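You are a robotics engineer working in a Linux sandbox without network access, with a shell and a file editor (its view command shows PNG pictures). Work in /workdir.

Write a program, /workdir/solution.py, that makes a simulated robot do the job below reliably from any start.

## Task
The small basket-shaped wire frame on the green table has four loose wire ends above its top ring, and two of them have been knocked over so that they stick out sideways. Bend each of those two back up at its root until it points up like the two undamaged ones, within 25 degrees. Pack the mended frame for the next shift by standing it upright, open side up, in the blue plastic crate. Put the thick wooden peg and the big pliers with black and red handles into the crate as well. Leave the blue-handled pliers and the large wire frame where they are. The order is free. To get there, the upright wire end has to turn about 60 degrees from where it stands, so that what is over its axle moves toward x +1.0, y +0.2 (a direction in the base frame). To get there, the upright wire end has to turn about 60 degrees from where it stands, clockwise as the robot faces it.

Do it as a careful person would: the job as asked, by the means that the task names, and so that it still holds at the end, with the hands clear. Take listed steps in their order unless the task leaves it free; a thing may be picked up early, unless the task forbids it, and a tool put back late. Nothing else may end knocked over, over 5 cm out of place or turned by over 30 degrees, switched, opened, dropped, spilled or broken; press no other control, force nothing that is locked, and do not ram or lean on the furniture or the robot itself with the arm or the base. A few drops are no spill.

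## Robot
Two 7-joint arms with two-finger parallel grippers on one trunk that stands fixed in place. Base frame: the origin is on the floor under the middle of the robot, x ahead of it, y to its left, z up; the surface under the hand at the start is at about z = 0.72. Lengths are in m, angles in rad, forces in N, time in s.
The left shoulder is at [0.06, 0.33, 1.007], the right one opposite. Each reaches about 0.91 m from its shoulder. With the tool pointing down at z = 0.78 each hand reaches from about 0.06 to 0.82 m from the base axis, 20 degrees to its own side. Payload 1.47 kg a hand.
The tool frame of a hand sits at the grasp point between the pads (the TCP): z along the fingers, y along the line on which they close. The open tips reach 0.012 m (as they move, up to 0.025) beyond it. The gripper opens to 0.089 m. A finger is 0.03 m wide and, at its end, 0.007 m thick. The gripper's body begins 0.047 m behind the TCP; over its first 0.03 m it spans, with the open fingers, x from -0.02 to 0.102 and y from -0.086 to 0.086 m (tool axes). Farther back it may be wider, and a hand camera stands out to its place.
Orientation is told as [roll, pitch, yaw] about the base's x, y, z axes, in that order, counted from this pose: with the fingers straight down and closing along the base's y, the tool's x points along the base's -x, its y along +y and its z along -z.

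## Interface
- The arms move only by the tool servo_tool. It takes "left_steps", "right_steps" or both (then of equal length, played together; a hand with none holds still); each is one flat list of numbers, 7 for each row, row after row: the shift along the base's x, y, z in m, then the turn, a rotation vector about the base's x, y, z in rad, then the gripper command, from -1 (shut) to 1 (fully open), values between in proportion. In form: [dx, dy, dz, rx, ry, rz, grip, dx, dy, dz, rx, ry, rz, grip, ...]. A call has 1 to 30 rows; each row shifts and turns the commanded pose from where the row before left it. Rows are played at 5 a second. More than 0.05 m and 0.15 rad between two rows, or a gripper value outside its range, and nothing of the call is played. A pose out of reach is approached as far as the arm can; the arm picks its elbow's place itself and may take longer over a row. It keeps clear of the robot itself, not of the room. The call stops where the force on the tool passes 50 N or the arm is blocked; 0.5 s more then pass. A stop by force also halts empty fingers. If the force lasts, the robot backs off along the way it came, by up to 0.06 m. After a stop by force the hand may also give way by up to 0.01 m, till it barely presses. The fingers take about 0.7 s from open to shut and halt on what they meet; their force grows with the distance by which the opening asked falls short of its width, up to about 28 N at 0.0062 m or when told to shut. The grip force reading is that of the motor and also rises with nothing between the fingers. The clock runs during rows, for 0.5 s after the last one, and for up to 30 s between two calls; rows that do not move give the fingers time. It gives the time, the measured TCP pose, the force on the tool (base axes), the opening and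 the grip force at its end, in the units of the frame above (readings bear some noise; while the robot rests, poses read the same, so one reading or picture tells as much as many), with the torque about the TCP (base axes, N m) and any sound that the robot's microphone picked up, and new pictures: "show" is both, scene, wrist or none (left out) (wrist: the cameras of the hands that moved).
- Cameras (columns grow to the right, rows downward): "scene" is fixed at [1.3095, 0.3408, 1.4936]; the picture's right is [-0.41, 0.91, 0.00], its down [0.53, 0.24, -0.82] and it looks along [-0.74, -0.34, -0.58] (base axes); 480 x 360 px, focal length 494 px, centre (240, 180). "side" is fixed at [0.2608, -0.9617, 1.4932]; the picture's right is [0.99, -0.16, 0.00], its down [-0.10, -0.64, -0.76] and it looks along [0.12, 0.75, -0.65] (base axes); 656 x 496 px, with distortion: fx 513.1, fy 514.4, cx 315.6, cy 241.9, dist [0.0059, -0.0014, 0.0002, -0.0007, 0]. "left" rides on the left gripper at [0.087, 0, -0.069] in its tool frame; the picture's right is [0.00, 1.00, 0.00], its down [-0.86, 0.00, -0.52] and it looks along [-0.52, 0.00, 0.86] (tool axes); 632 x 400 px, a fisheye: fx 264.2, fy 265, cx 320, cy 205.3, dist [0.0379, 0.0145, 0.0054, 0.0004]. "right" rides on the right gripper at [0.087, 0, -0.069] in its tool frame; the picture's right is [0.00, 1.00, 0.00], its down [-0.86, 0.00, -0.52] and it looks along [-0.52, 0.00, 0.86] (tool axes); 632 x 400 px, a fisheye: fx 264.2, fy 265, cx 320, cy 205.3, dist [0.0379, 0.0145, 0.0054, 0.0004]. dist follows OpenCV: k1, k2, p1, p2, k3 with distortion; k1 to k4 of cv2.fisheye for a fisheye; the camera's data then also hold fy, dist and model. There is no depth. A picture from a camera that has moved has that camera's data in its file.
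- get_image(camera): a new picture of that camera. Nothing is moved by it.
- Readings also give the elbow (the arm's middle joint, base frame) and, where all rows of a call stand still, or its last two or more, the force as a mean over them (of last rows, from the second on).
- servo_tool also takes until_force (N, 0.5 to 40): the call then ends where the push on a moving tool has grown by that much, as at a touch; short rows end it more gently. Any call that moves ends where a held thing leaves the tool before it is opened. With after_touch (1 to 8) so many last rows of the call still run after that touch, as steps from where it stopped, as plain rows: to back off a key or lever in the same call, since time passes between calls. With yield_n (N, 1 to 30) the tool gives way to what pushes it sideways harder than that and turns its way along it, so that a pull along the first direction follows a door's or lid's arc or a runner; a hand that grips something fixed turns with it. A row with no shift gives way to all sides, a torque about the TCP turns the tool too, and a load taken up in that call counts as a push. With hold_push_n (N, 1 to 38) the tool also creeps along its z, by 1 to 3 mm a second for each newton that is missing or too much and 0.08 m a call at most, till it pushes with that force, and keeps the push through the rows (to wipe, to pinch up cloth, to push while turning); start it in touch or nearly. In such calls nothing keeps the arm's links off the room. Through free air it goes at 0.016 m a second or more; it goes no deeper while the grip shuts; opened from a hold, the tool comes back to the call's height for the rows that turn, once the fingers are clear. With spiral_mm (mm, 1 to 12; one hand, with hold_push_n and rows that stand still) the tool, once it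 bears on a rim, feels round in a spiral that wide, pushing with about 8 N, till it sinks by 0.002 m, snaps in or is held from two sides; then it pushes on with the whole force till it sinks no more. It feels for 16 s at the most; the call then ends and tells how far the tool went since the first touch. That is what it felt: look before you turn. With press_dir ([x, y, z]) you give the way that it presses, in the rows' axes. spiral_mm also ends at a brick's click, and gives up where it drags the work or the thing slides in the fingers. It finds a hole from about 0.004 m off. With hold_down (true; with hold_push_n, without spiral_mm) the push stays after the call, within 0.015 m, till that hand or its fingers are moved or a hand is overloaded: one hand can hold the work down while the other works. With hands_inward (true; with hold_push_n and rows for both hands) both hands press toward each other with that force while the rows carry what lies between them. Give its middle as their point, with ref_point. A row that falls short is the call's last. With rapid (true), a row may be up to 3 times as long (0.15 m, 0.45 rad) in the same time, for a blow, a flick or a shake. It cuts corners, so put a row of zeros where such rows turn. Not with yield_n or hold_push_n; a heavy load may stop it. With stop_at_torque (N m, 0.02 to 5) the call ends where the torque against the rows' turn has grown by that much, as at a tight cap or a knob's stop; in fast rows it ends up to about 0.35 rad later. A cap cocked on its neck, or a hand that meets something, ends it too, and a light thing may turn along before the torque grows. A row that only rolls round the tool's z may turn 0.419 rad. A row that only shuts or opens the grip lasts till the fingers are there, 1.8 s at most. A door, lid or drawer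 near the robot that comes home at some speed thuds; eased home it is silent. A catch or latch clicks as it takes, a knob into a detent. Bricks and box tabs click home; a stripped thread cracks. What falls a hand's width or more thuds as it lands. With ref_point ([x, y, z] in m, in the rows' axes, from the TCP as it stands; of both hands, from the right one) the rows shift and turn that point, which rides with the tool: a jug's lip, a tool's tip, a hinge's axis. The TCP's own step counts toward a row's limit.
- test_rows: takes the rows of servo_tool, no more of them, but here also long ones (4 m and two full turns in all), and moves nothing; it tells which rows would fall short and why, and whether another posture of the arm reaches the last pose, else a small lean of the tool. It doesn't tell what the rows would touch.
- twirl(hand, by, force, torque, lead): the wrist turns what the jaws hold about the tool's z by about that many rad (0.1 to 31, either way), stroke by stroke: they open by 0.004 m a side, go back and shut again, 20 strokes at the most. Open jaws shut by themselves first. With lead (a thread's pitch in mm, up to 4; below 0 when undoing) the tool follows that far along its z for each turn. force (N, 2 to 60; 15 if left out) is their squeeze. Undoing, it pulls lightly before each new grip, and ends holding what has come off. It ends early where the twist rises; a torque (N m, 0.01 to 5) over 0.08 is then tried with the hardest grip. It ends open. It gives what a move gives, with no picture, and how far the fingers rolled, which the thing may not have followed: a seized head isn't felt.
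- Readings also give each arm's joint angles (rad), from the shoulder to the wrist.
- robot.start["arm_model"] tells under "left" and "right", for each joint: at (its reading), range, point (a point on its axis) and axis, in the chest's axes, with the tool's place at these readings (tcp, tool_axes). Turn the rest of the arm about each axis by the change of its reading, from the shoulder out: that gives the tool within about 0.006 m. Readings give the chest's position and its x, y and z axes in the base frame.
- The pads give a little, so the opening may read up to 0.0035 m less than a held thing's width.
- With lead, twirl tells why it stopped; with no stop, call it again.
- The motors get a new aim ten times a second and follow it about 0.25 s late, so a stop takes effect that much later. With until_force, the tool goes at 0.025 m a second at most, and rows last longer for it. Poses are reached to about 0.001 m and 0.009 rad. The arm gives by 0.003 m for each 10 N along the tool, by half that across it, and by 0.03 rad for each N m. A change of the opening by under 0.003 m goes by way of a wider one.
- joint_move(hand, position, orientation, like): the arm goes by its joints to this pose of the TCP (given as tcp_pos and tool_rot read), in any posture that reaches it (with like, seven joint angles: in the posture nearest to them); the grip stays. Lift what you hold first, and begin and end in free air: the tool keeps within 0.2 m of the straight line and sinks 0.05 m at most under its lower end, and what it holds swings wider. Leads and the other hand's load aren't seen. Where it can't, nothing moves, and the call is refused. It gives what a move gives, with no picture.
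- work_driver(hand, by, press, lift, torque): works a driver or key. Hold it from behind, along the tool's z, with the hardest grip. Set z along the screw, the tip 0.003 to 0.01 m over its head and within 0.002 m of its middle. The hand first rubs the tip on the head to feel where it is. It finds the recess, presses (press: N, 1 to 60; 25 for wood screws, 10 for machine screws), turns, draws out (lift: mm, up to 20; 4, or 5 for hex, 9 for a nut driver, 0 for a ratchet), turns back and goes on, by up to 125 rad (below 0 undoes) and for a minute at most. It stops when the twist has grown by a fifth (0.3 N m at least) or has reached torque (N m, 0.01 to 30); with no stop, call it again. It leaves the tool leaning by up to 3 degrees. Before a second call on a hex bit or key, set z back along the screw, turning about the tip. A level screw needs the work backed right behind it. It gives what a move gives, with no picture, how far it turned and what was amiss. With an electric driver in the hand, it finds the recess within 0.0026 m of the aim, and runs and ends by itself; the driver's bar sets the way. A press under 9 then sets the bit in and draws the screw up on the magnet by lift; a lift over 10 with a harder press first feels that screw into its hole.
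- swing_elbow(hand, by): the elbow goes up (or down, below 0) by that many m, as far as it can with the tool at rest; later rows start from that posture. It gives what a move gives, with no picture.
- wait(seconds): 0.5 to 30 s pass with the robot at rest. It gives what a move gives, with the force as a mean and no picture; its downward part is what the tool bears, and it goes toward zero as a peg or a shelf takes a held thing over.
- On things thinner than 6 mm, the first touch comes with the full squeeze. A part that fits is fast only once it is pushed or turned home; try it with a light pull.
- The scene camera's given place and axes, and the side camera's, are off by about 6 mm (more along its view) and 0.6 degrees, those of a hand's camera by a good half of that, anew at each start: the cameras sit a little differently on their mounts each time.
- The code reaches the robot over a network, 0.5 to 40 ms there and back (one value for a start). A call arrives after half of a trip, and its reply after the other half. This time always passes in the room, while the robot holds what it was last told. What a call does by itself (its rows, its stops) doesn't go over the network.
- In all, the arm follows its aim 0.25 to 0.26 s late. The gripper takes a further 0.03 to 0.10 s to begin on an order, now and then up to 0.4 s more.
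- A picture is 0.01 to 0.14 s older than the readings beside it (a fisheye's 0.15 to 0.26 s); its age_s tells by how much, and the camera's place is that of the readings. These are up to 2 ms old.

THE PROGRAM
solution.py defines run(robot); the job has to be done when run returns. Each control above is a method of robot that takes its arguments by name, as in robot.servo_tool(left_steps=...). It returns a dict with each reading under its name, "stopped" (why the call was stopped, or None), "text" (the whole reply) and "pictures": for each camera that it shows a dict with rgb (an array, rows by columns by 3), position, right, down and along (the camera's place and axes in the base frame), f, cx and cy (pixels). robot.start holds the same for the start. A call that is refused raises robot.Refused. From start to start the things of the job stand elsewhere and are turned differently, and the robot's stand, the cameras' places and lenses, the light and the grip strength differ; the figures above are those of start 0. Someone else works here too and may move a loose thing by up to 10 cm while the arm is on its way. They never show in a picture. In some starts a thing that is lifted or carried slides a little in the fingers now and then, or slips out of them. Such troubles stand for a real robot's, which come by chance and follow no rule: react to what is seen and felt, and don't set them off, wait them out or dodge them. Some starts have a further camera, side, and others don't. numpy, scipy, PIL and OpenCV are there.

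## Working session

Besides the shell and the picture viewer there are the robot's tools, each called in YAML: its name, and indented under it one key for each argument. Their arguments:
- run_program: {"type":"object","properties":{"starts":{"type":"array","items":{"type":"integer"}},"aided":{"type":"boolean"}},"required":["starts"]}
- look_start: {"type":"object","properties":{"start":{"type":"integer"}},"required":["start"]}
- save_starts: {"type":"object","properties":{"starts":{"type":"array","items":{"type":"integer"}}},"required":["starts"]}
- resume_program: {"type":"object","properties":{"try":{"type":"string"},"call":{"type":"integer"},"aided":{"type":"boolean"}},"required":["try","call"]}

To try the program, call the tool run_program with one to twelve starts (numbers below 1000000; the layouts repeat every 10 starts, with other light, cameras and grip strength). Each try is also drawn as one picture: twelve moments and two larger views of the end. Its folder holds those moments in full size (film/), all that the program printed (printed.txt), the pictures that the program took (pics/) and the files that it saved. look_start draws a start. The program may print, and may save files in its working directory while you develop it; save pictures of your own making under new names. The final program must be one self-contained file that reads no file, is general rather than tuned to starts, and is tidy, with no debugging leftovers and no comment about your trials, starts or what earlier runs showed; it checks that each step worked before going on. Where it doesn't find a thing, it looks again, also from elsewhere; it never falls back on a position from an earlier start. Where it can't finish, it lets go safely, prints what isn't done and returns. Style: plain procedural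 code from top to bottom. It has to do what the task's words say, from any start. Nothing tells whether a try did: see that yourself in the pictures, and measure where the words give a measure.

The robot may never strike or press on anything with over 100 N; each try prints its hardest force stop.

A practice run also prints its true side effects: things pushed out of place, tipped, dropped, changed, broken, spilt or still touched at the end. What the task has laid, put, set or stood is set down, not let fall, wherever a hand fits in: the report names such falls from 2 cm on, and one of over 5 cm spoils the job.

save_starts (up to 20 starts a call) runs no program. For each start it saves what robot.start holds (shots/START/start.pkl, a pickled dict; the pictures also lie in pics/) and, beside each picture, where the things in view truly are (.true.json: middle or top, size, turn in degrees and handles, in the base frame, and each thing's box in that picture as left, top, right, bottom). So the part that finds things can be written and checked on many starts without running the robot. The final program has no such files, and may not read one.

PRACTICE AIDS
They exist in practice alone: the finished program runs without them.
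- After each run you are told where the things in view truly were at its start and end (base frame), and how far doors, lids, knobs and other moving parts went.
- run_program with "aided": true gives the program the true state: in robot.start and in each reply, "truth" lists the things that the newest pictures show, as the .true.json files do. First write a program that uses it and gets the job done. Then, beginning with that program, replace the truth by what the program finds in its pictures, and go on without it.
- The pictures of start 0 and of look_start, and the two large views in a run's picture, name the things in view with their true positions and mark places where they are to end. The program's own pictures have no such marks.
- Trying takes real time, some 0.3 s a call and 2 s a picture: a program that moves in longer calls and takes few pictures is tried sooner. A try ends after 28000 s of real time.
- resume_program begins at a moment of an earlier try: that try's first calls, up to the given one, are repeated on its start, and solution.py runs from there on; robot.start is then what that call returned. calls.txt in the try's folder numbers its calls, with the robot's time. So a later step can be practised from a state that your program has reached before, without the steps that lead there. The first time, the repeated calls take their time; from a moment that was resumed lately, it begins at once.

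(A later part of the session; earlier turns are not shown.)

```bash
cd /workdir && cat p2_see.py
```

```text
# ---------------------------------------------------------------- cameras

def project(pic, points):
    """Pixel places of points in the base frame."""
    d = np.asarray(points, float) - pic["position"]
    x, y, z = d @ pic["right"], d @ pic["down"], d @ pic["along"]
    if pic.get("model") == "fisheye":
        k, r = pic["dist"], np.hypot(x, y) + 1e-9
        t = np.minimum(np.arctan2(r, z), 1.6)
        s = t * np.polyval([k[3], k[2], k[1], k[0], 1], t * t) / r
    else:
        s = 1 / np.maximum(z, 1e-3)
    return np.stack([pic["cx"] + pic["f"] * x * s, pic["cy"] + pic.get("fy", pic["f"]) * y * s], -1)


def rays(pic, pixels):
    """Unit directions of pixels in the base frame."""
    x = (pixels[..., 0] - pic["cx"]) / pic["f"]
    y = (pixels[..., 1] - pic["cy"]) / pic.get("fy", pic["f"])
    z = np.ones_like(x)
    if pic.get("model") == "fisheye":
        k, r = pic["dist"], np.hypot(x, y) + 1e-9
        t = r
        for _ in range(8):
            t = r / np.polyval([k[3], k[2], k[1], k[0], 1], t * t)
        x, y, z = x / r * np.sin(t), y / r * np.sin(t), np.cos(t)
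    d = x[..., None] * pic["right"] + y[..., None] * pic["down"] + z[..., None] * pic["along"]
    return d / np.linalg.norm(d, axis=-1, keepdims=True)


def sample(image, pixels):
    """Image values at pixel places, zero outside the picture."""
    flat = pixels.reshape(-1, 2).astype(np.float32)
    grid = np.pad(flat, ((0, -len(flat) % 512), (0, 0))).reshape(-1, 512, 2)
    values = cv2.remap(image, grid, None, cv2.INTER_LINEAR)
    return values.reshape((-1,) + image.shape[2:])[:len(flat)].reshape(pixels.shape[:-1] + image.shape[2:])


def plane(centre, half, step, z):
    """A level grid of points around a centre; rows run along x."""
    half = np.broadcast_to(half, 2)
    xs, ys = (centre[i] + step * np.arange(-round(half[i] / step), round(half[i] / step) + 1) for i in (0, 1))
    return np.stack(np.broadcast_arrays(xs[:, None], ys[None, :], z), -1)


def ramp(value, low, high):
    return np.clip((value - low) / (high - low), 0, 1).astype(np.float32)


def hand_boxes(opening):
    """Boxes (lower corner, upper corner) that hold the hand, in its tool frame."""
    half, knuckle = opening / 2, 0.058 + 0.03 * np.sqrt(opening / 0.089)
    tip = 0.025 - 0.013 * (opening / 0.089) ** 2
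    return np.array([
        [[-0.016, half, -0.022], [0.016, half + 0.012, tip]],
        [[-0.016, -half - 0.012, -0.022], [0.016, -half, tip]],
        [[-0.016, half, -0.047], [0.016, half + 0.028, -0.018]],
        [[-0.016, -half - 0.028, -0.047], [0.016, -half, -0.018]],
        [[-0.016, -knuckle, -0.085], [0.016, knuckle, -0.047]],
        [[-0.036, -0.053, -0.16], [0.036, 0.053, -0.047]],
        [[-0.06, -0.02, -0.118], [-0.036, 0.02, -0.076]],
        [[0.07, -0.015, -0.1], [0.106, 0.015, -0.06]],
        [[0.036, -0.007, -0.125], [0.075, 0.007, -0.088]],
        [[-0.05, -0.055, -0.3], [0.05, 0.055, -0.16]]])


def prepare(pic, place, axes, opening):
    """Add colour layers and a wire filter to the picture of a hand that has this place, axes and opening."""
    pic = dict(pic)
    rgb = cv2.GaussianBlur(pic["rgb"].astype(np.float32), (0, 0), 0.6)
    r, g, b = np.moveaxis(rgb + 4, -1, 0)
    valid = (cv2.GaussianBlur(rgb.max(2), (0, 0), 1.5) > 8).astype(np.uint8)
    grid = np.stack(np.meshgrid(*[np.linspace(0, 1, 4)] * 3), -1).reshape(-1, 3)
    for low, high in hand_boxes(opening)[:4]:
        finger = project(pic, place + (low + grid * (high - low)) @ axes.T)
        cv2.fillConvexPoly(valid, cv2.convexHull(finger.astype(np.int32)), 0)
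    valid[int(0.86 * len(valid)):] = 0
    valid = cv2.erode(valid, np.ones((9, 9), np.uint8))
    pic["valid"] = valid = valid.astype(np.float32)
    pic["green"] = ramp(g / np.maximum(r, b), 1.1, 1.45) * valid
    pic["blue"] = ramp(b / r, 1.3, 1.5) * ramp(b / g, 1.08, 1.22) * valid
    pic["red"] = ramp(r / np.maximum(g, b), 1.4, 1.8) * valid
    pic["wood"] = ramp(r / g, 0.98, 1.1) * ramp(r / g, 1.7, 1.55) * ramp(g / b, 1.12, 1.22) * ramp(r, 40, 55) * valid
    pic["dark"] = ramp(g / np.maximum(r, b), 1.45, 1.1) * ramp(g, 150, 110) * (1 - pic["blue"]) * valid
    high, low = rgb.max(2), rgb.min(2)
    colour = 0.5 * np.log(high - low + 10) + (high - low) / (high + 12)
    for layer, image in (("grey wire", colour), ("dark wire", 1.5 * np.log(high + 10))):
        pic[layer] = np.stack([ndimage.gaussian_filter(image, 1.3, order) * valid * 1.3 ** 2
                               for order in ((0, 2), (1, 1), (2, 0))], -1)
    xx, xy, yy = np.moveaxis(pic["grey wire"], -1, 0)
    pic["ridge"] = np.maximum((xx + yy) / 2 + np.hypot((xx - yy) / 2, xy), 0)
    return pic


def wire_along(pic, points, directions, layer="grey wire"):
    """How much the picture shows a thin wire through these points in these directions (-0.3 to 1)."""
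    at = project(pic, points)
    t = project(pic, points + 0.001 * directions) - at
    t /= np.linalg.norm(t, axis=-1, keepdims=True) + 1e-9
    xx, xy, yy = np.moveaxis(sample(pic[layer], at), -1, 0)
    across = t[..., 1] ** 2 * xx - 2 * t[..., 0] * t[..., 1] * xy + t[..., 0] ** 2 * yy
    lengthwise = xx + yy - across
    return np.maximum(np.tanh((across - 0.7 * np.abs(lengthwise)) / 0.05), -0.3)


def climb(score, start, steps):
    """Local maximum of score near start, and its value."""
    start, steps = np.asarray(start, float), np.asarray(steps, float)
    simplex = np.vstack([np.zeros(len(start)), np.eye(len(start))])
    best = optimize.minimize(lambda v: -score(start + v * steps), simplex[0], method="Nelder-Mead",
                             options={"initial_simplex": simplex, "xatol": 0.05, "fatol": 1.0, "maxfev": 200})
    return start + best.x * steps, -best.fun


# ---------------------------------------------------------------- the small frame

def ring_score(pic, feet, count):
    """Mean wire response along the rings, as far as they are in view, for frames that stand at these feet."""
    a = circle(count)
    points = np.asarray(feet)[..., None, None, :] + np.array([r * heading(a) + h * UP for r, h in RINGS])
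    shown = sample(pic["valid"], project(pic, points)).mean((-1, -2))
    return wire_along(pic, points, heading(a + np.pi / 2)).mean((-1, -2)) / np.maximum(shown, 0.6)


def fit_rings(pic, feet):
    """The small frame, standing upright close to one of these feet."""
    fits = []
    for foot in feet:
        view = foot + 0.05 * UP - pic["position"]
        tries = (foot + plane((0, 0), 0.006, 0.002, 0)[:, :, None]
                 + np.linspace(-0.012, 0.012, 7)[:, None] * view / np.linalg.norm(view)).reshape(-1, 3)
        scores = ring_score(pic, tries, 48)
        fits.append((scores.max(), *tries[scores.argmax()]))
    foot, score = climb(lambda f: ring_score(pic, f, 96), max(fits)[1:], [0.0015] * 3)
    return {"at": np.array([foot[0], foot[1], feet[0][2]]), "foot": foot, "score": score}


def find_rings(pic, centre, half, floor):
    """The small frame standing upright at this floor height, found by its three rings."""
    step = 0.0025
    grid = plane(centre, np.add(half, 0.09), step, floor)
    ridge = np.tanh(pic["ridge"] / 0.05)
    radius = np.linalg.norm(plane((0, 0), 0.1, step, 0), axis=-1)
    total = 0
    for r, h in RINGS:
        band, wide = (np.exp(-0.5 * ((radius - r) / s) ** 2) for s in (0.002, 0.007))
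        kernel = band / band.sum() - wide / wide.sum()
        total = total + cv2.filter2D(sample(ridge, project(pic, grid + h * UP)), -1, kernel)
    total[np.any(np.abs(grid[..., :2] - centre[:2]) > half, -1)] = -1
    peaks = np.argwhere(total == ndimage.maximum_filter(total, 7))
    return fit_rings(pic, grid[tuple(peaks[np.argsort(-total[tuple(peaks.T)])[:6]].T)])


def end_direction(azimuth, lean):
    lean = np.asarray(lean, float)[..., None]
    return heading(azimuth) * np.sin(lean) + UP * np.cos(lean)


def rib_points(azimuths):
    heights = np.linspace(0.006, RING_H - 0.004, 20)
    radii = np.interp(heights, [h for _, h in RINGS[::-1]], [r for r, _ in RINGS[::-1]])
    return heading(azimuths)[:, None] * radii[:, None] + heights[:, None] * UP


def end_scores(pic, foot, azimuths, leans, rib):
    """Evidence for a wire end at each azimuth and lean; what rings, ribs or fingers cover counts little."""
    unclear = (1 - pic["valid"]).astype(np.float32)
    wires = [r * heading(np.linspace(0, 2 * np.pi, 49)) + h * UP for r, h in RINGS] + list(rib_points(rib + circle(8)))
    cv2.polylines(unclear, [np.round(project(pic, foot + w)).astype(np.int32) for w in wires], False, 1, 3)
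    directions = end_direction(azimuths[:, None], leans[None, :])[:, :, None]
    points = (foot + RING_R * heading(azimuths)[:, None, None] + RING_H * UP
              + directions * np.linspace(0.008, 0.07, 24)[:, None])
    clear = sample(1 - unclear, project(pic, points))
    wire = np.maximum(*(wire_along(pic, points, directions, layer) for layer in ("grey wire", "dark wire")))
    return (clear * wire + 0.2 * (1 - clear)).mean(-1)


def find_ends(views):
    """Azimuth of a wire end, the outward leans of all four in turn, and how sure the least sure of them is.

    views are pairs of a picture and the frame's foot in it.
    """
    azimuths, leans = circle(360), np.radians(np.arange(-36, 101, 2))
    ribs = rib_points(azimuths)
    rib_score = sum(wire_along(pic, foot + ribs, np.gradient(ribs, axis=1) / 0.004).mean(-1) for pic, foot in views)
    rib = azimuths[rib_score.reshape(8, -1).mean(0).argmax()]
    around = (rib + circle(8)[:, None] + np.radians([-1, 0, 1])).ravel()
    score = np.mean([end_scores(pic, foot, around, leans, rib).reshape(8, 3, -1).max(1) for pic, foot in views], 0)
    first = int(score[1::2].max(1).sum() > score[::2].max(1).sum())
    found, sure = [], []
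    for row in score[first::2]:
        rival = np.abs(leans - leans[row.argmax()]) > 0.25 + 0.3 * abs(leans[row.argmax()])
        found.append(np.average(leans[~rival], weights=np.exp(row[~rival] / 0.03)))
        sure.append(row.max() - row[rival].max())
    return rib + first * np.pi / 4, np.array(found), min(sure)


# ---------------------------------------------------------------- the other things

def pliers_shape():
    """Points (towards the head, across) of the pliers' red parts, dark parts and surroundings."""
    u, v = plane((0, 0), (0.124, 0.048), 0.002, 0)[..., :2].reshape(-1, 2).T
    middle = np.interp(u, [-0.096, -0.07, -0.04, -0.01, 0.012, 0.028], [0.02, 0.0245, 0.0245, 0.021, 0.016, 0.0115])
    handle = np.hypot(np.abs(v) - middle, u - np.clip(u, -0.096, 0.028)) - 0.008
    head = np.maximum(np.abs(v) - np.interp(u, [0.08, 0.105], [0.015, 0.005]), np.abs(u - 0.068) - 0.037)
    outside = np.minimum(handle, head)
    collar = np.abs(u - 0.012) < 0.019
    inlay = (np.abs(u + 0.064) < 0.026) & (np.abs(v) > 0.022)
    points = np.stack([u, v], -1)
    return (points[(handle < 0) & collar], points[(outside < 0) & ~collar & ~inlay],
            points[(outside > 0) & (outside < 0.008)])


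def opened(points, spread):
    """Where points of the shut pliers go when these open by an angle."""
    u, v = np.moveaxis(np.subtract(points, (PIVOT, 0)), -1, 0)
    a = np.sign(u * v) * spread / 2
    return np.stack([PIVOT + u * np.cos(a) - v * np.sin(a), u * np.sin(a) + v * np.cos(a)], -1)


def laid(points, place, yaw):
    """Flat points (along, across) laid out at a place and turned by yaw."""
    points = np.asarray(points, float)
    return place + points[..., :1] * heading(yaw) + points[..., 1:2] * heading(yaw + np.pi / 2)


def find_pliers(pic, centre, half, floor):
    """The red and black pliers lying at this floor height; the yaw points to their head."""
    step, z = 0.004, floor + 0.011
    layers, shape = (pic["red"], pic["dark"], np.maximum(pic["green"], pic["blue"])), pliers_shape()
    grid = plane(centre, np.add(half, 0.13), step, z)
    pixels = project(pic, grid)
    flat = [sample(layer, pixels) for layer in layers]
    edges = step * np.arange(-33.5, 34)
    fits = []
    for yaw, spread in itertools.product(circle(60), (0, 0.17, 0.34, 0.5)):
        total = 1
        for image, points in zip(flat, shape):
            kernel = np.histogram2d(*laid(opened(points, spread), 0, yaw)[:, :2].T, bins=edges)[0] / len(points)
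            total = total * cv2.filter2D(image, -1, kernel, borderType=cv2.BORDER_CONSTANT)
        total[np.any(np.abs(grid[..., :2] - centre[:2]) > half, -1)] = 0
        fits.append((total.max(), *grid.reshape(-1, 3)[total.argmax(), :2], yaw, spread))

    def score(v):
        return np.prod([sample(layer, project(pic, laid(opened(points, v[3]), (v[0], v[1], z), v[2]))).mean()
                        for layer, points in zip(layers, shape)]) ** (1 / 3)

    (x, y, yaw, spread), best = climb(score, max(fits)[1:], [0.003, 0.003, 0.04, 0.05])
    return {"at": np.array([x, y, floor]), "yaw": yaw, "spread": max(spread, 0), "score": best}


def peg_points(at, yaw=None):
    """The rims of a peg that stands at a place, or lies there along yaw."""
    rim = PEG_R * heading(circle(20))
    if yaw is None:
        return np.vstack([at + rim, at + rim + PEG_H * UP])
    rim = at + (PEG_R + rim[:, :1]) * UP + rim[:, 1:2] * heading(yaw + np.pi / 2)
    return np.vstack([rim + side * PEG_H / 2 * heading(yaw) for side in (-1, 1)])


def on_level(pic, pixels, z):
    """Where the rays of pixels meet a level plane."""
    d = rays(pic, np.asarray(pixels, float))
    return pic["position"] + d * ((z - pic["position"][2]) / np.minimum(d[..., 2:], -0.05))


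def find_peg(pic, centre, half, floor):
    """The peg, standing or lying at this floor height, found by its outline."""
    mask = cv2.morphologyEx((pic["wood"] > 0.5).astype(np.uint8), cv2.MORPH_CLOSE, np.ones((5, 5), np.uint8))
    count, labels, stats, middles = cv2.connectedComponentsWithStats(
        cv2.morphologyEx(mask, cv2.MORPH_OPEN, np.ones((5, 5), np.uint8)))
    ground, best = np.maximum(pic["green"], pic["blue"]), {"score": 0}
    for i in range(1, count):
        guess = on_level(pic, middles[i], floor + 0.04)
        if stats[i, cv2.CC_STAT_AREA] < 100 or np.any(np.abs(guess[:2] - centre[:2]) > np.add(half, 0.04)):
            continue
        blob = (labels == i).astype(np.uint8)
        band = (cv2.dilate(blob, np.ones((13, 13))) > cv2.dilate(blob, np.ones((5, 5)))) & (pic["valid"] > 0)
        if ground[band].sum() < 0.25 * band.sum():
            continue
        hull = cv2.convexHull(cv2.findNonZero(blob)).astype(np.float32)
        area = cv2.contourArea(hull)

        def overlap(v):
            model = project(pic, peg_points(np.array([v[0], v[1], floor]), *v[2:]))
            model = cv2.convexHull(model.astype(np.float32))
            shared = cv2.intersectConvexConvex(model, hull)[0]
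            return shared / (area + cv2.contourArea(model) - shared)

        middle = cv2.minAreaRect(hull)[0]
        standing = on_level(pic, middle, floor + PEG_H / 2)[:2]
        lying = max(((*on_level(pic, middle, floor + PEG_R)[:2], yaw) for yaw in circle(24)[:12]), key=overlap)
        for start in (standing, lying):
            fit, score = climb(overlap, start, [0.005, 0.005, 0.15][:len(start)])
            if score > best["score"]:
                best = {"at": np.array([fit[0], fit[1], floor]), "yaw": fit[2] if len(fit) > 2 else 0.0,
                        "standing": len(fit) == 2, "score": score}
    return best


def find_crate(pic, near=None):
    """The crate, from its outline; near is where it was seen before, if only that is to be checked."""
    mask = cv2.morphologyEx((pic["blue"] > 0.5).astype(np.uint8), cv2.MORPH_CLOSE, np.ones((5, 5), np.uint8))
    contours = cv2.findContours(mask, cv2.RETR_EXTERNAL, cv2.CHAIN_APPROX_NONE)[0]
    if not contours:
        return {"score": 0}
    filled = cv2.fillConvexPoly(np.zeros_like(mask), cv2.convexHull(max(contours, key=cv2.contourArea)), 1)
    pixels = np.argwhere(pic["valid"][::3, ::3] > 0)[:, ::-1] * 3
    inside, d = filled[pixels[:, 1], pixels[:, 0]] > 0, rays(pic, pixels.astype(float))
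    if inside.sum() < 300:
        return {"score": 0}
    size = np.array([*CRATE_HALF, CRATE_H / 2])

    def overlap(v):
        axes = turned(v[2] * UP)
        eye, way = (pic["position"] - (v[0], v[1], TABLE + CRATE_H / 2)) @ axes, d @ axes + 1e-9
        first, second = (-size - eye) / way, (size - eye) / way
        hit = ramp(np.maximum(first, second).min(1) - np.minimum(first, second).max(1), -0.004, 0.004)
        shared = hit[inside].sum()
        return shared / (hit.sum() + inside.sum() - shared)

    if near:
        return dict(near, score=overlap([*near["at"][:2], near["yaw"]]))
    x, y, _ = on_level(pic, pixels[inside].mean(0), TABLE + 0.13)
    fit = max((climb(overlap, (x, y, yaw), [0.03, 0.03, 0.2]) for yaw in (0, np.pi / 2)), key=lambda f: f[1])[0]
    fit, score = climb(overlap, fit, [0.004, 0.004, 0.02])
    return {"at": np.array([fit[0], fit[1], TABLE]), "yaw": wrap(2 * fit[2]) / 2, "score": score}


def find_big_frame(pic):
    """The large frame, taken as a ball full of wires."""
    density = cv2.GaussianBlur(ramp(pic["ridge"], 0.03, 0.1) * (1 - pic["blue"]), (0, 0), 5)
    pixels = np.argwhere(pic["valid"][::6, ::6] > 0)[:, ::-1] * 6
    wires, d = np.minimum(density[pixels[:, 1], pixels[:, 0]], 0.3) - 0.15, rays(pic, pixels.astype(float))

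    def filled(v):
        way = np.array([v[0], v[1], TABLE + BIG_H / 2]) - pic["position"]
        miss = np.sqrt(np.maximum(way @ way - np.maximum(d @ way, 0) ** 2, 0))
        inside, band = ramp(miss, 0.205, 0.185), ramp(miss, 0.26, 0.24)
        return (wires @ inside / (inside.sum() + 50) - wires @ (band - inside) / ((band - inside).sum() + 50)) / 0.3

    start = max(plane((0.65, -0.4), (0.25, 0.4), 0.04, 0).reshape(-1, 3)[:, :2], key=filled)
    (x, y), score = climb(filled, start, [0.02, 0.02])
    return {"at": np.array([x, y, TABLE]), "radius": BIG_R, "score": score}
```

```bash
cd /workdir && cat p3_move.py
```

```text
# ---------------------------------------------------------------- room around the things

def pliers_rods(pliers):
    """Both handles and the head, as rods (one end, other end, radius)."""
    ends = [[-0.096, 0.024], [0.02, 0.017], [-0.096, -0.024], [0.02, -0.017], [0.02, 0], [0.095, 0]]
    ends = laid(opened(ends, pliers["spread"]), pliers["at"] + 0.009 * UP, pliers["yaw"])
    return [(a, b, 0.011) for a, b in ends.reshape(3, 2, 3)]


def end_rods(frame):
    azimuths = frame["yaw"] + circle(4)
    roots = frame["at"] + RING_R * heading(azimuths) + RING_H * UP
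    return [(a, b, 0.002) for a, b in zip(roots, roots + END_LENGTH * end_direction(azimuths, frame["leans"]))]


def outline(name, thing):
    """Points all over the outside of a thing."""
    if name == "peg":
        rims = peg_points(thing["at"], None if thing["standing"] else thing["yaw"]).reshape(2, -1, 3)
        return np.linspace(*rims, 5).reshape(-1, 3)
    if name == "pliers":
        offsets = laid([[0.01, 0], [-0.01, 0], [0, 0.01], [0, -0.01]], -0.009 * UP, thing["yaw"])
        return np.vstack([np.linspace(a, b, 5) + offset for a, b, _ in pliers_rods(thing) for offset in offsets])
    return np.vstack([thing["at"] + r * heading(circle(24)) + h * UP for r, h in RINGS]
                     + [np.linspace(a, b, 5) for a, b, _ in end_rods(thing)])


def crate_place(point):
    """A place along and across the crate, from its middle."""
    return ((point - SEEN["crate"]["at"]) @ turned(SEEN["crate"]["yaw"] * UP))[..., :2]


def in_crate(point):
    return "crate" in SEEN and bool(np.all(np.abs(crate_place(point)) < CRATE_HALF - CRATE_WALL / 2))


def gap(points, skip=()):
    """Distance of each point from the nearest thing seen, below zero inside it.

    skip names things to leave out, or parts of the small frame: its "basket", or a wire end by its number.
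    """
    columns, rods = [], []
    for name, thing in SEEN.items():
        if name in skip:
            continue
        d = points - thing["at"]
        radius, height = np.hypot(d[..., 0], d[..., 1]), d[..., 2]
        if name == "crate":
            wall = np.abs(crate_place(points)) - CRATE_HALF + CRATE_WALL / 2
            wall = np.linalg.norm(np.maximum(wall, 0), axis=-1) - np.minimum(wall.max(-1), 0)
            columns.append((wall - CRATE_WALL / 2, height - CRATE_H))
        elif name == "big frame":
            columns.append((radius - thing["radius"], height - BIG_H))
        elif name == "frame":
            rods += [rod for i, rod in enumerate(end_rods(thing)) if i not in skip]
            if "basket" not in skip:
                columns.append((radius - RING_R - 0.002, height - RING_H - 0.002))
        elif name == "pliers":
            rods += pliers_rods(thing)
        elif thing["standing"]:
            columns.append((radius - PEG_R, height - PEG_H))
        else:
            rods.append((*laid([[-0.05, 0], [0.05, 0]], thing["at"] + PEG_R * UP, thing["yaw"]), PEG_R))
    least = np.ones(points.shape[:-1])
    for beside, above in columns:
        outside = np.hypot(np.maximum(beside, 0), np.maximum(above, 0))
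        least = np.minimum(least, outside + np.minimum(np.maximum(beside, above), 0))
    for a, b, radius in rods:
        part = np.clip((points - a) @ (b - a) / ((b - a) @ (b - a)), 0, 1)
        least = np.minimum(least, np.linalg.norm(points - a - part[..., None] * (b - a), axis=-1) - radius)
    return least


def hand_points(opening, first=0):
    """Points on the outside of the hand's boxes, from the given box on, in the tool frame."""
    points = []
    for low, high in hand_boxes(opening)[first:]:
        counts = np.minimum(np.ceil((high - low) / 0.015).astype(int) + 1, 7)
        grid = np.stack(np.meshgrid(*map(np.linspace, low, high, counts)), -1).reshape(-1, 3)
        points.append(grid[np.any((grid == low) | (grid == high), -1)])
    return np.vstack(points)


def load_points(hand):
    """Points of the thing that a hand holds, in its tool frame."""
    if hand not in HELD:
        return np.zeros((0, 3))
    name, thing, pose, _ = HELD[hand]
    return (outline(name, thing) - pose[:3]) @ axes_of(pose)


def clearance(poses, points, skip=()):
    """Least gap between the things seen and points of the tool frame, over some poses."""
    poses = np.atleast_2d(poses)
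    return gap(poses[:, None, :3] + points @ np.swapaxes(axes_of(poses), 1, 2), skip).min()


# ---------------------------------------------------------------- poses
# A pose is [x, y, z, yaw, tilt about x, tilt about y]. The yaw is not wrapped: the wrist has end stops.

def make_pose(at, yaw, lean=0.0, toward=0.0):
    """The hand points down, but for its back, which leans toward an azimuth."""
    return np.array([*at, yaw, *(lean * heading(toward + np.pi / 2))[:2]])


def axes_of(pose):
    tilt = np.concatenate([pose[..., 4:], np.zeros_like(pose[..., :1])], -1)
    return turned(tilt) @ turned(pose[..., 3:4] * UP) @ DOWN_POSE


def shifted(pose, by):
    return pose + np.array([*by, 0, 0, 0])


def backed(pose, by):
    """The pose drawn back along its fingers."""
    return shifted(pose, -by * axes_of(pose)[:, 2])


def pose_now(hand):
    axes = Rotation.from_euler("xyz", NOW[hand + "_tool_rot"]).as_matrix() @ DOWN_POSE
    tilt = np.cross(UP, -axes[:, 2])
    tilt *= np.arctan2(np.linalg.norm(tilt), -axes[2, 2]) / (np.linalg.norm(tilt) + 1e-12)
    x, y, _ = -turned(-tilt) @ axes[:, 0]
    place = np.array(NOW[hand + "_tcp_pos"])
    arm = place - 0.247 * axes[:, 2] - SHOULDER * (1, SIDE[hand], 1)
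    rough = np.arctan2(arm[1], arm[0]) + SIDE[hand] * (NOW[hand + "_joint angles"][-1] + np.pi)
    return np.array([*place, rough + wrap(np.arctan2(y, x) - rough), *tilt[:2]])


def for_hand(hand, poses):
    """The poses with their yaw between this wrist's end stops, and the least reach that they leave to spare."""
    poses, side = np.array(poses), SIDE[hand]
    along = axes_of(poses)[..., 2]
    arm = poses[:, :3] - 0.247 * along - SHOULDER * (1, side, 1)
    out = arm - np.sum(arm * along, 1, keepdims=True) * along
    stretch = np.linalg.norm(arm - 0.076 * out / np.linalg.norm(out, axis=1, keepdims=True), axis=1)
    twist = side * (poses[:, 3] - np.arctan2(arm[:, 1], arm[:, 0]))
    whole_turns = twist[-1] - twist[-1] % (2 * np.pi)
    poses[:, 3] -= side * whole_turns
    twist_left = np.pi - 0.12 - np.abs(twist - whole_turns - np.pi)
    return poses, min((0.649 - stretch).min(), (stretch - 0.15).min(), 0.12 * twist_left.min())


def poses_along(start, goals, step=0.045, turn=0.125):
    """Poses from the start through the goals in straight lines, at most so far apart."""
    poses = [start]
    for goal in goals:
        change = goal - poses[-1]
        count = int(np.ceil(max(np.linalg.norm(change[:3]) / step, np.linalg.norm(change[3:]) / turn)))
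        poses += list(np.linspace(poses[-1], goal, count + 1)[1:])
    return np.array(poses)


def rows_along(hand, goals, step, turn):
    """The rows that take a hand through the goals."""
    poses = poses_along(pose_now(hand), goals, step, turn)
    axes = axes_of(poses)
    turns = Rotation.from_matrix(axes[1:] @ np.swapaxes(axes[:-1], 1, 2)).as_rotvec()
    grip = np.full(len(turns), 2 * ASKED[hand] / OPEN - 1)
    return np.column_stack([np.diff(poses[:, :3], axis=0), turns, grip]).tolist()


def ranked(hand, options, points, skip=(), wanted=0.025):
    """The options (poses, cost, label) that a hand can reach, best first, with their clearance."""
    plans, yaw = [], pose_now(hand)[3]
    for poses, cost, label in options:
        poses, spare = for_hand(hand, poses)
        if spare > 0.004:
            room = clearance(poses, points, skip)
            merit = min(room, wanted) + 0.3 * min(spare, 0.035) - cost - 0.0004 * abs(poses[0, 3] - yaw)
            plans.append({"hand": hand, "poses": poses, "room": room, "spare": spare, "merit": merit, "label": label})
    return sorted(plans, key=lambda plan: -plan["merit"])


def first_reachable(robot, plans, needed=True):
    """The first of the plans that the robot's own check passes."""
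    for plan in plans[:15]:
        hand, poses = plan["hand"], plan["poses"]
        rows = rows_along(hand, poses, 0.3, 0.8)
        if not any("fall short" in key for key in robot.test_rows(**{hand + "_steps": sum(rows, [])})):
            return plan
    if needed:
        raise Failed("no way for a hand to get there")
    return None


# ---------------------------------------------------------------- moving

def play(robot, hand, rows, **options):
    """Play rows, and tell why they were stopped, if they were."""
    for i in range(0, len(rows), 30):
        NOW.update(robot.servo_tool(**{hand + "_steps": sum(rows[i:i + 30], [])}, **options))
        if hand in HELD and ("left the tool" in str(NOW["stopped"]) or NOW[hand + "_grip_width"] < 0.3 * HELD[hand][3]):
            name, thing, *_ = HELD.pop(hand)
            x, y, _ = NOW[hand + "_tcp_pos"]
            SEEN[name] = dict(thing, at=np.array([x, y, TABLE]))
            raise Failed(f"the {name} slipped out of the fingers")
        if NOW["stopped"]:
            return NOW["stopped"]
    return None


def glide(robot, hand, poses, step=0.045, turn=0.125, **options):
    """Move through poses in straight lines; tell why the move was stopped, if it was."""
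    return play(robot, hand, rows_along(hand, poses, step, turn), **options)


def move(robot, hand, goal, step=0.045, exact=True, **options):
    """Move in a straight line, and make sure of getting there."""
    for _ in range(3):
        stopped = glide(robot, hand, [goal], step, **options)
        if stopped:
            raise Failed(f"the {hand} hand was stopped: {stopped}")
        miss = np.abs(pose_now(hand) - goal)
        if not exact or (miss[:3].max() < 0.004 and miss[3:].max() < 0.04):
            return
    raise Failed(f"the {hand} hand fell short")


def travel(robot, hand, goal, exact=True):
    """Go to a pose by the lowest way that clears everything."""
    start = pose_now(hand)
    points = np.vstack([hand_points(ASKED[hand]), load_points(hand)])
    wanted = min(0.035, clearance([start, goal], points) - 0.004)

    def free(a, b):
        return clearance(poses_along(a, [b], 0.02), points) > wanted

    if not free(start, goal):
        for z in np.arange(max(start[2], goal[2]), 1.2, 0.02):
            way = [shifted(pose, (z - pose[2]) * UP) for pose in (start, goal)]
            if free(*way):
                break
        for pose in way:
            if np.abs(pose - pose_now(hand)).max() > 0.005:
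                move(robot, hand, pose, exact=False)
    move(robot, hand, goal, exact=exact)


def set_fingers(robot, hand, opening):
    ASKED[hand] = opening
    play(robot, hand, [[0.0] * 6 + [2 * opening / OPEN - 1]])
    return NOW[hand + "_grip_width"]


def park(robot, hand):
    side = SIDE[hand]
    goal = make_pose((0.3, side * 0.56, 1.12), side * 1.4)
    if apart(pose_now(hand), goal) > 0.03:
        travel(robot, hand, goal, exact=False)


def unwind(robot, hand):
    """Bring an empty arm whose shoulder joints have wound up, or whose elbow hangs low, back to a plain posture."""
    joints, pose = NOW[hand + "_joint angles"], pose_now(hand)
    if hand in HELD or (max(abs(joints[0]), abs(joints[2])) < 1.9 and NOW[hand + "_elbow"][2] > 1.12):
        return
    shoulder = SHOULDER * (1, SIDE[hand], 1)
    azimuth = np.arctan2(pose[1] - shoulder[1], pose[0] - shoulder[0])
    at = shoulder + min(apart(pose, shoulder), 0.55) * heading(azimuth) + 0.13 * UP
    twist = np.clip(SIDE[hand] * (pose[3] - azimuth), 0.5, 5.7)
    travel(robot, hand, make_pose(at, azimuth + SIDE[hand] * twist), exact=False)
    like = [-SIDE[hand] * azimuth, 0.0, 0.0, 1.7, 0.0, 1.6, twist - np.pi]
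    NOW.update(robot.joint_move(hand=hand, position=NOW[hand + "_tcp_pos"], orientation=NOW[hand + "_tool_rot"],
                                like=[float(angle) for angle in like]))
```

```bash
cd /workdir && sed -n 1,290p p4_job.py
```

```text
# ---------------------------------------------------------------- looking

FINDERS = {"frame": find_rings, "peg": find_peg, "pliers": find_pliers}
ENOUGH = {"crate": 0.9, "big frame": 0.35, "frame": 0.6, "peg": 0.7, "pliers": 0.62}
MIDDLE, EXTENT, CELL = np.array([0.55, 0.0, TABLE]), np.array([0.4, 0.8]), 0.005
# Where a hand looks out from: x, y to its own side, z, yaw to its own side.
LOOKOUTS = ((0.5, 0.0, 1.12, 0.0), (0.42, 0.42, 1.15, 0.5), (0.45, 0.2, 1.15, 1.57), (0.32, 0.5, 1.15, 2.2),
            (0.64, 0.15, 1.1, 0.3), (0.3, 0.05, 1.1, 0.0))


def hands():
    """The hand on the crate's side, and the other one."""
    return ("right", "left") if "crate" in SEEN and SEEN["crate"]["at"][1] < 0 else ("left", "right")


def use(robot, hand):
    """Get the other arm out of the way, and this one ready."""
    park(robot, "left" if hand == "right" else "right")
    unwind(robot, hand)


def look(robot, hand):
    """Take a picture with a hand's camera; one with a clear view of the table votes on where the cloth is bare."""
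    pose = pose_now(hand)
    pic = robot.get_image(camera=hand)["pictures"][hand]
    pic = prepare(pic, pose[:3], axes_of(pose), NOW[hand + "_grip_width"])
    if hand in HELD and HELD[hand][0] == "frame":   # its wires would cut up the crate's outline
        pic["blue"] = cv2.morphologyEx(pic["blue"], cv2.MORPH_CLOSE, np.ones((21, 21), np.uint8))
    elif hand in HELD:
        load = project(pic, pose[:3] + load_points(hand) @ axes_of(pose).T)
        cv2.fillConvexPoly(pic["valid"], cv2.convexHull(load.astype(np.int32)), 0)
    elif pose[2] > 0.96 and not in_crate(pose[:3]):
        pixels = project(pic, CLOTH["grid"])
        bare, shown = (ndimage.minimum_filter(sample(layer, pixels), 5) > 0.5
                       for layer in (pic["green"] * (ndimage.maximum_filter(pic["ridge"], 3) < 0.06), pic["valid"]))
        CLOTH["votes"] += (bare - 0.3 * shown) / np.sum((CLOTH["grid"] - pic["position"]) ** 2, -1)
    return pic


def look_out(robot, hand, lookout):
    x, y, z, yaw = lookout
    use(robot, hand)
    travel(robot, hand, make_pose((x, SIDE[hand] * y, z), SIDE[hand] * yaw), exact=False)
    return look(robot, hand)


def look_down(robot, hand, at, z, yaws, short=0.0):
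    """Look from over a place (or short of it), as far as the arm reaches; give the picture and the yaw chosen."""
    inward = (SHOULDER * (1, SIDE[hand], 1) - at) * (1, 1, 0)
    inward /= np.linalg.norm(inward)
    options = [([make_pose((at[0], at[1], z + rise) + pull * inward - short * heading(yaw), yaw)], 0.1 * (pull + rise), None)
               for yaw in yaws for pull in np.arange(0, 0.3, 0.03) for rise in (0, 0.04, 0.1)]
    pose = first_reachable(robot, ranked(hand, options, hand_points(OPEN), wanted=0.04))["poses"][0]
    travel(robot, hand, pose, exact=False)
    return look(robot, hand), pose[3]


def floor_at(point):
    return TABLE + CRATE_FLOOR * in_crate(point)


def find(name, pic, centre, half):
    """The peg, the pliers or the small frame near a place in a picture, or None."""
    thing = FINDERS[name](pic, centre, half, floor_at(centre))
    if thing["score"] > 0.3 and floor_at(thing["at"]) != thing["at"][2]:
        thing = FINDERS[name](pic, thing["at"], 0.04, floor_at(thing["at"]))
    if thing["score"] < ENOUGH[name]:
        return None
    if name == "frame":
        thing["yaw"], thing["leans"], thing["sure"] = find_ends([(pic, thing["foot"])])
    return thing


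def survey(robot):
    """Find roughly where everything is."""
    for hand, lookout in [("left", LOOKOUTS[0]), ("right", LOOKOUTS[1])] + [(h, l) for l in LOOKOUTS for h in SIDE]:
        pic = look_out(robot, hand, lookout)
        found = {name: find(name, pic, MIDDLE, EXTENT) for name in FINDERS if name not in SEEN}
        if "crate" not in SEEN:
            found["crate"] = find_crate(pic)
        elif "big frame" not in SEEN and hand == hands()[1]:
            found["big frame"] = find_big_frame(pic)
        SEEN.update({name: thing for name, thing in found.items() if thing and thing["score"] >= ENOUGH[name]})
        if len(SEEN) == len(ENOUGH):
            break
    if "crate" not in SEEN:
        raise Lost("the crate is not to be seen")
    locate_crate(robot)
    for name in ("frame", "peg"):
        if name in SEEN:
            locate(robot, name)
    return True


def search(robot, name):
    """Look for a lost thing from all lookouts."""
    for hand in hands():
        for lookout in LOOKOUTS:
            thing = find(name, look_out(robot, hand, lookout), MIDDLE, EXTENT)
            if thing:
                return thing
    raise Lost(f"the {name} is not to be seen")


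def locate_crate(robot):
    hand = hands()[0]
    use(robot, hand)
    for yaws in ([np.pi / 2, -np.pi / 2], [0.5, -0.5]):
        crate = find_crate(look_down(robot, hand, SEEN["crate"]["at"], 1.1, SEEN["crate"]["yaw"] + np.array(yaws))[0])
        if crate["score"] >= ENOUGH["crate"]:
            SEEN["crate"] = crate
            return
    raise Lost("the crate could not be measured")


def locate(robot, name):
    """Measure a thing from close by; of the frame also how its wire ends stand, from two to four sides."""
    guess, tried, views, misses = SEEN.get(name) or search(robot, name), [], [], 0
    for _ in range(10):
        packer, helper = hands()
        near = in_crate(guess["at"]) or apart(guess["at"], SHOULDER * (1, SIDE[packer], 1)) < 0.76
        hand = packer if near else helper
        use(robot, hand)
        yaws = guess["yaw"] + np.pi / 4 + circle(4) if name == "frame" else circle(12)
        yaws = [yaw for yaw in yaws if all(np.cos(yaw - old) < 0.6 for old in tried)] or yaws
        pic, yaw = look_down(robot, hand, guess["at"], 0.98, yaws, 0.05 * (name == "frame" or misses > 0))
        tried.append(yaw)
        thing = find(name, pic, guess["at"], 0.2)
        if thing is None:
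            misses += 1
            if misses == 6:
                break
            if misses == 3:
                guess, tried, views = search(robot, name), [], []
            continue
        moved = apart(thing["at"], guess["at"])
        guess = SEEN[name] = thing
        CLOTH["votes"][gap(CLOTH["grid"], set(SEEN) - {name}) < 0.035] = 1000   # nothing else lies there
        if moved > (0.02 if views else 0.05):
            tried, views = [], []
        elif name != "frame":
            return
        else:
            views.append((pic, thing["foot"]))
            thing["at"][:2] = np.mean([foot[:2] for _, foot in views], 0)
            thing["yaw"], thing["leans"], thing["sure"] = find_ends(views)
            if len(views) == 4 or (len(views) > 1 and thing["sure"] > 0.1):
                return
    raise Lost(f"the {name} could not be measured")


def confirm(robot, hand, name):
    """Make sure that a thing still is where it was measured; give the small shift that this picture suggests."""
    thing = SEEN[name]
    again = FINDERS[name](look(robot, hand), thing["at"], 0.04, thing["at"][2])
    if (again["score"] < (0.15 if name == "pliers" else 0.4) or apart(again["at"], thing["at"]) > 0.02
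            or abs(np.sin(again.get("yaw", thing["yaw"]) - thing["yaw"])) > 0.15):
        raise Failed(f"the {name} is no longer where it was")
    shift = (again["at"] - thing["at"]) * (0.5 if name == "frame" else 1.0)
    thing["at"] = thing["at"] + shift
    return shift


# ---------------------------------------------------------------- picking up

def grasp_options(hand, grip, thing):
    """Poses that grip a thing, with their costs."""
    at, yaw = thing["at"], thing["yaw"]
    if grip == "ring":
        return [(make_pose(at + (RING_R - 0.002) * heading(azimuth) + (RING_H - 0.013) * UP,
                           azimuth + side * np.pi / 2, np.radians(8), azimuth), 0)
                for azimuth in yaw + np.pi / 4 + circle(4) for side in (-1, 1)]
    if grip == "both handles":   # at the centre of mass
        return [(make_pose(laid([-0.011, 0], at + 0.023 * UP, yaw), yaw + flip), 0.001 * flip)
                for flip in (0, np.pi) if thing["spread"] < 0.08]
    if grip == "one handle":
        return [(make_pose(laid(opened([-0.016, side * 0.022], thing["spread"]), at + 0.026 * UP, yaw),
                           yaw - side * (0.12 + thing["spread"] / 2) + flip), 0.001 * flip)
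                for side in (-1, 1) for flip in (0, np.pi)]
    if thing["standing"]:
        leans = np.radians([0, -12] if hand == hands()[0] else [0, 15, -15, 30, -30])
        return [(make_pose(at + 0.092 * UP, turn, lean, turn), 0.025 * abs(lean)) for turn in circle(16) for lean in leans]
    return [(make_pose(at + 0.028 * UP, yaw + flip), 0) for flip in (0, np.pi)]


def plan_grasp(robot, name):
    """The best way to grip a thing, with the hand on the crate's side if that has room for it.

    Its poses are above the thing, just over it and on it; its label is the grip.
    """
    grips = {"frame": ["ring"], "peg": ["peg"], "pliers": ["both handles", "one handle"]}[name]
    skip = ("basket",) if name == "frame" else (name,)
    for least, hand, grip in itertools.product((0.015, 0.005, -0.01), hands(), grips):
        options = [([shifted(pose, 0.09 * UP), shifted(pose, 0.03 * UP), pose], cost, grip)
                   for pose, cost in grasp_options(hand, grip, SEEN[name])]
        plans = [plan for plan in ranked(hand, options, hand_points(GRIPS[grip][0]), skip) if plan["room"] > least]
        if plans:
            use(robot, hand)
            plan = first_reachable(robot, plans, needed=False)
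            if plan:
                above = plan["poses"][0]
                asides = [([shifted(above, 0.03 * heading(a))], 0.005, None) for a in circle(12)] + [([above], 0, None)]
                plan["poses"][0] = ranked(hand, asides, hand_points(OPEN), skip, wanted=0.02)[0]["poses"][0]
                return plan
    raise Failed(f"neither hand gets at the {name}")


def pick(robot, name):
    """Pick a thing up."""
    plan = plan_grasp(robot, name)
    hand, (above, over, on), (opening, least, most) = plan["hand"], plan["poses"], GRIPS[plan["label"]]
    travel(robot, hand, above)
    shift = confirm(robot, hand, name)
    over, on = shifted(over, shift), shifted(on, shift)
    set_fingers(robot, hand, opening)
    if glide(robot, hand, [over], until_force=6) or glide(robot, hand, [on], 0.003, until_force=5):
        if pose_now(hand)[2] > on[2] + 0.005:
            if clearance(on, hand_points(opening), set(SEEN) - {"big frame"}) < 0.03:
                SEEN["big frame"]["radius"] += 0.015
            raise Failed(f"the hand met something on its way to the {name}")
        glide(robot, hand, [shifted(pose_now(hand), 0.002 * UP)])
    if name != "peg":
        confirm(robot, hand, name)
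    width = set_fingers(robot, hand, 0.0)
    if not least < width < most:
        raise Failed(f"the fingers missed the {name}")
    HELD[hand] = name, SEEN.pop(name), pose_now(hand), width
    move(robot, hand, shifted(on, LIFT * UP), 0.01, exact=False)


# ---------------------------------------------------------------- putting down

def carried_to(hand, at, turn):
    """The hand's pose that sets what it holds at a place, turned about the vertical."""
    _, thing, pose, _ = HELD[hand]
    spin = turned(turn * UP)
    return np.array([*(at + spin @ (pose[:3] - thing["at"])), pose[3] + turn, *(spin[:2, :2] @ pose[4:])])


def crate_spots(hand):
    """Places in the crate, turns and costs: peg at the near end, frame at the far end, pliers across between them."""
    name, thing, pose, _ = HELD[hand]
    crate = SEEN["crate"]
    if name == "pliers":
        places, best = plane((-0.06, 0), (0.03, 0.012), 0.006, 0), -0.06
        turns = crate["yaw"] - thing["yaw"] + np.array([np.pi / 2, -np.pi / 2])
    elif name == "frame":
        places, best, turns = plane((0.03, 0), (0.06, 0.03), 0.01, 0), 0.075, crate["yaw"] - pose[3] + circle(8)
    elif thing["standing"]:
        places, best, turns = plane((-0.07, 0), (0.07, 0.09), 0.01, 0), -0.13, crate["yaw"] - pose[3] + circle(4)
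    else:
        places, best = plane((-0.05, 0), (0.06, 0.06), 0.01, 0), -0.11
        turns = crate["yaw"] - thing["yaw"] + circle(4)
    return [(laid((u, v), crate["at"] + CRATE_FLOOR * UP, crate["yaw"]), turn, 0.4 * abs(u - best) + 0.02 * abs(v))
            for u, v, _ in places.reshape(-1, 3) for turn in turns]


def bare_room():
    """For each point of the table's grid, how far the cloth is bare around it."""
    parts, _ = ndimage.label(CLOTH["votes"] <= 0)
    bare = (parts == 0) | (np.bincount(parts.ravel()) < 80)[parts]
    return ndimage.distance_transform_edt(np.pad(bare, 1))[1:-1, 1:-1] * CELL


def on_cloth(values, points):
    """The values of the table's grid under some points."""
    return ndimage.map_coordinates(values, np.moveaxis((points - CLOTH["grid"][0, 0])[..., :2] / CELL, -1, 0), order=0)


def table_spots(name, thing):
    """Free places on the table that both hands reach, with turns and costs, best first."""
    room = bare_room()
    places = CLOTH["grid"][::4, ::4][room[::4, ::4] > 0.03]
    beyond = np.linalg.norm((np.abs(places) - SHOULDER * (1, -1, 1))[:, :2], axis=1) - (0.76 if name == "frame" else 0.7)
    places, beyond, spots = places[beyond < 0], beyond[beyond < 0], []
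    for turn in wrap(circle(18)) if name != "peg" or not thing["standing"] else [0.0]:
        points = places[:, None] + (outline(name, thing) - thing["at"])[::2] @ turned(turn * UP).T
        free = on_cloth(room, points[:, points[0, :, 2] < TABLE + 0.06]).min(1)
        clear = gap(points, (name,)).min(1)
        costs = (0.5 * np.maximum(0.1 - free, 0) + 0.5 * np.maximum(0.08 - clear, 0) + 0.2 * np.maximum(beyond + 0.04, 0)
                 + 0.02 * np.linalg.norm(places - thing["at"], axis=1) + 0.002 * abs(turn))
        spots += [(at, turn, cost) for at, cost, fits in zip(places, costs, np.minimum(free, clear) > 0.012) if fits]
    return sorted(spots, key=lambda spot: spot[2])


def carry(robot, hand, goal):
    """Take what a hand holds to a pose, low and over bare cloth for as much of the way as can be."""
    start, load = pose_now(hand), load_points(hand)
```

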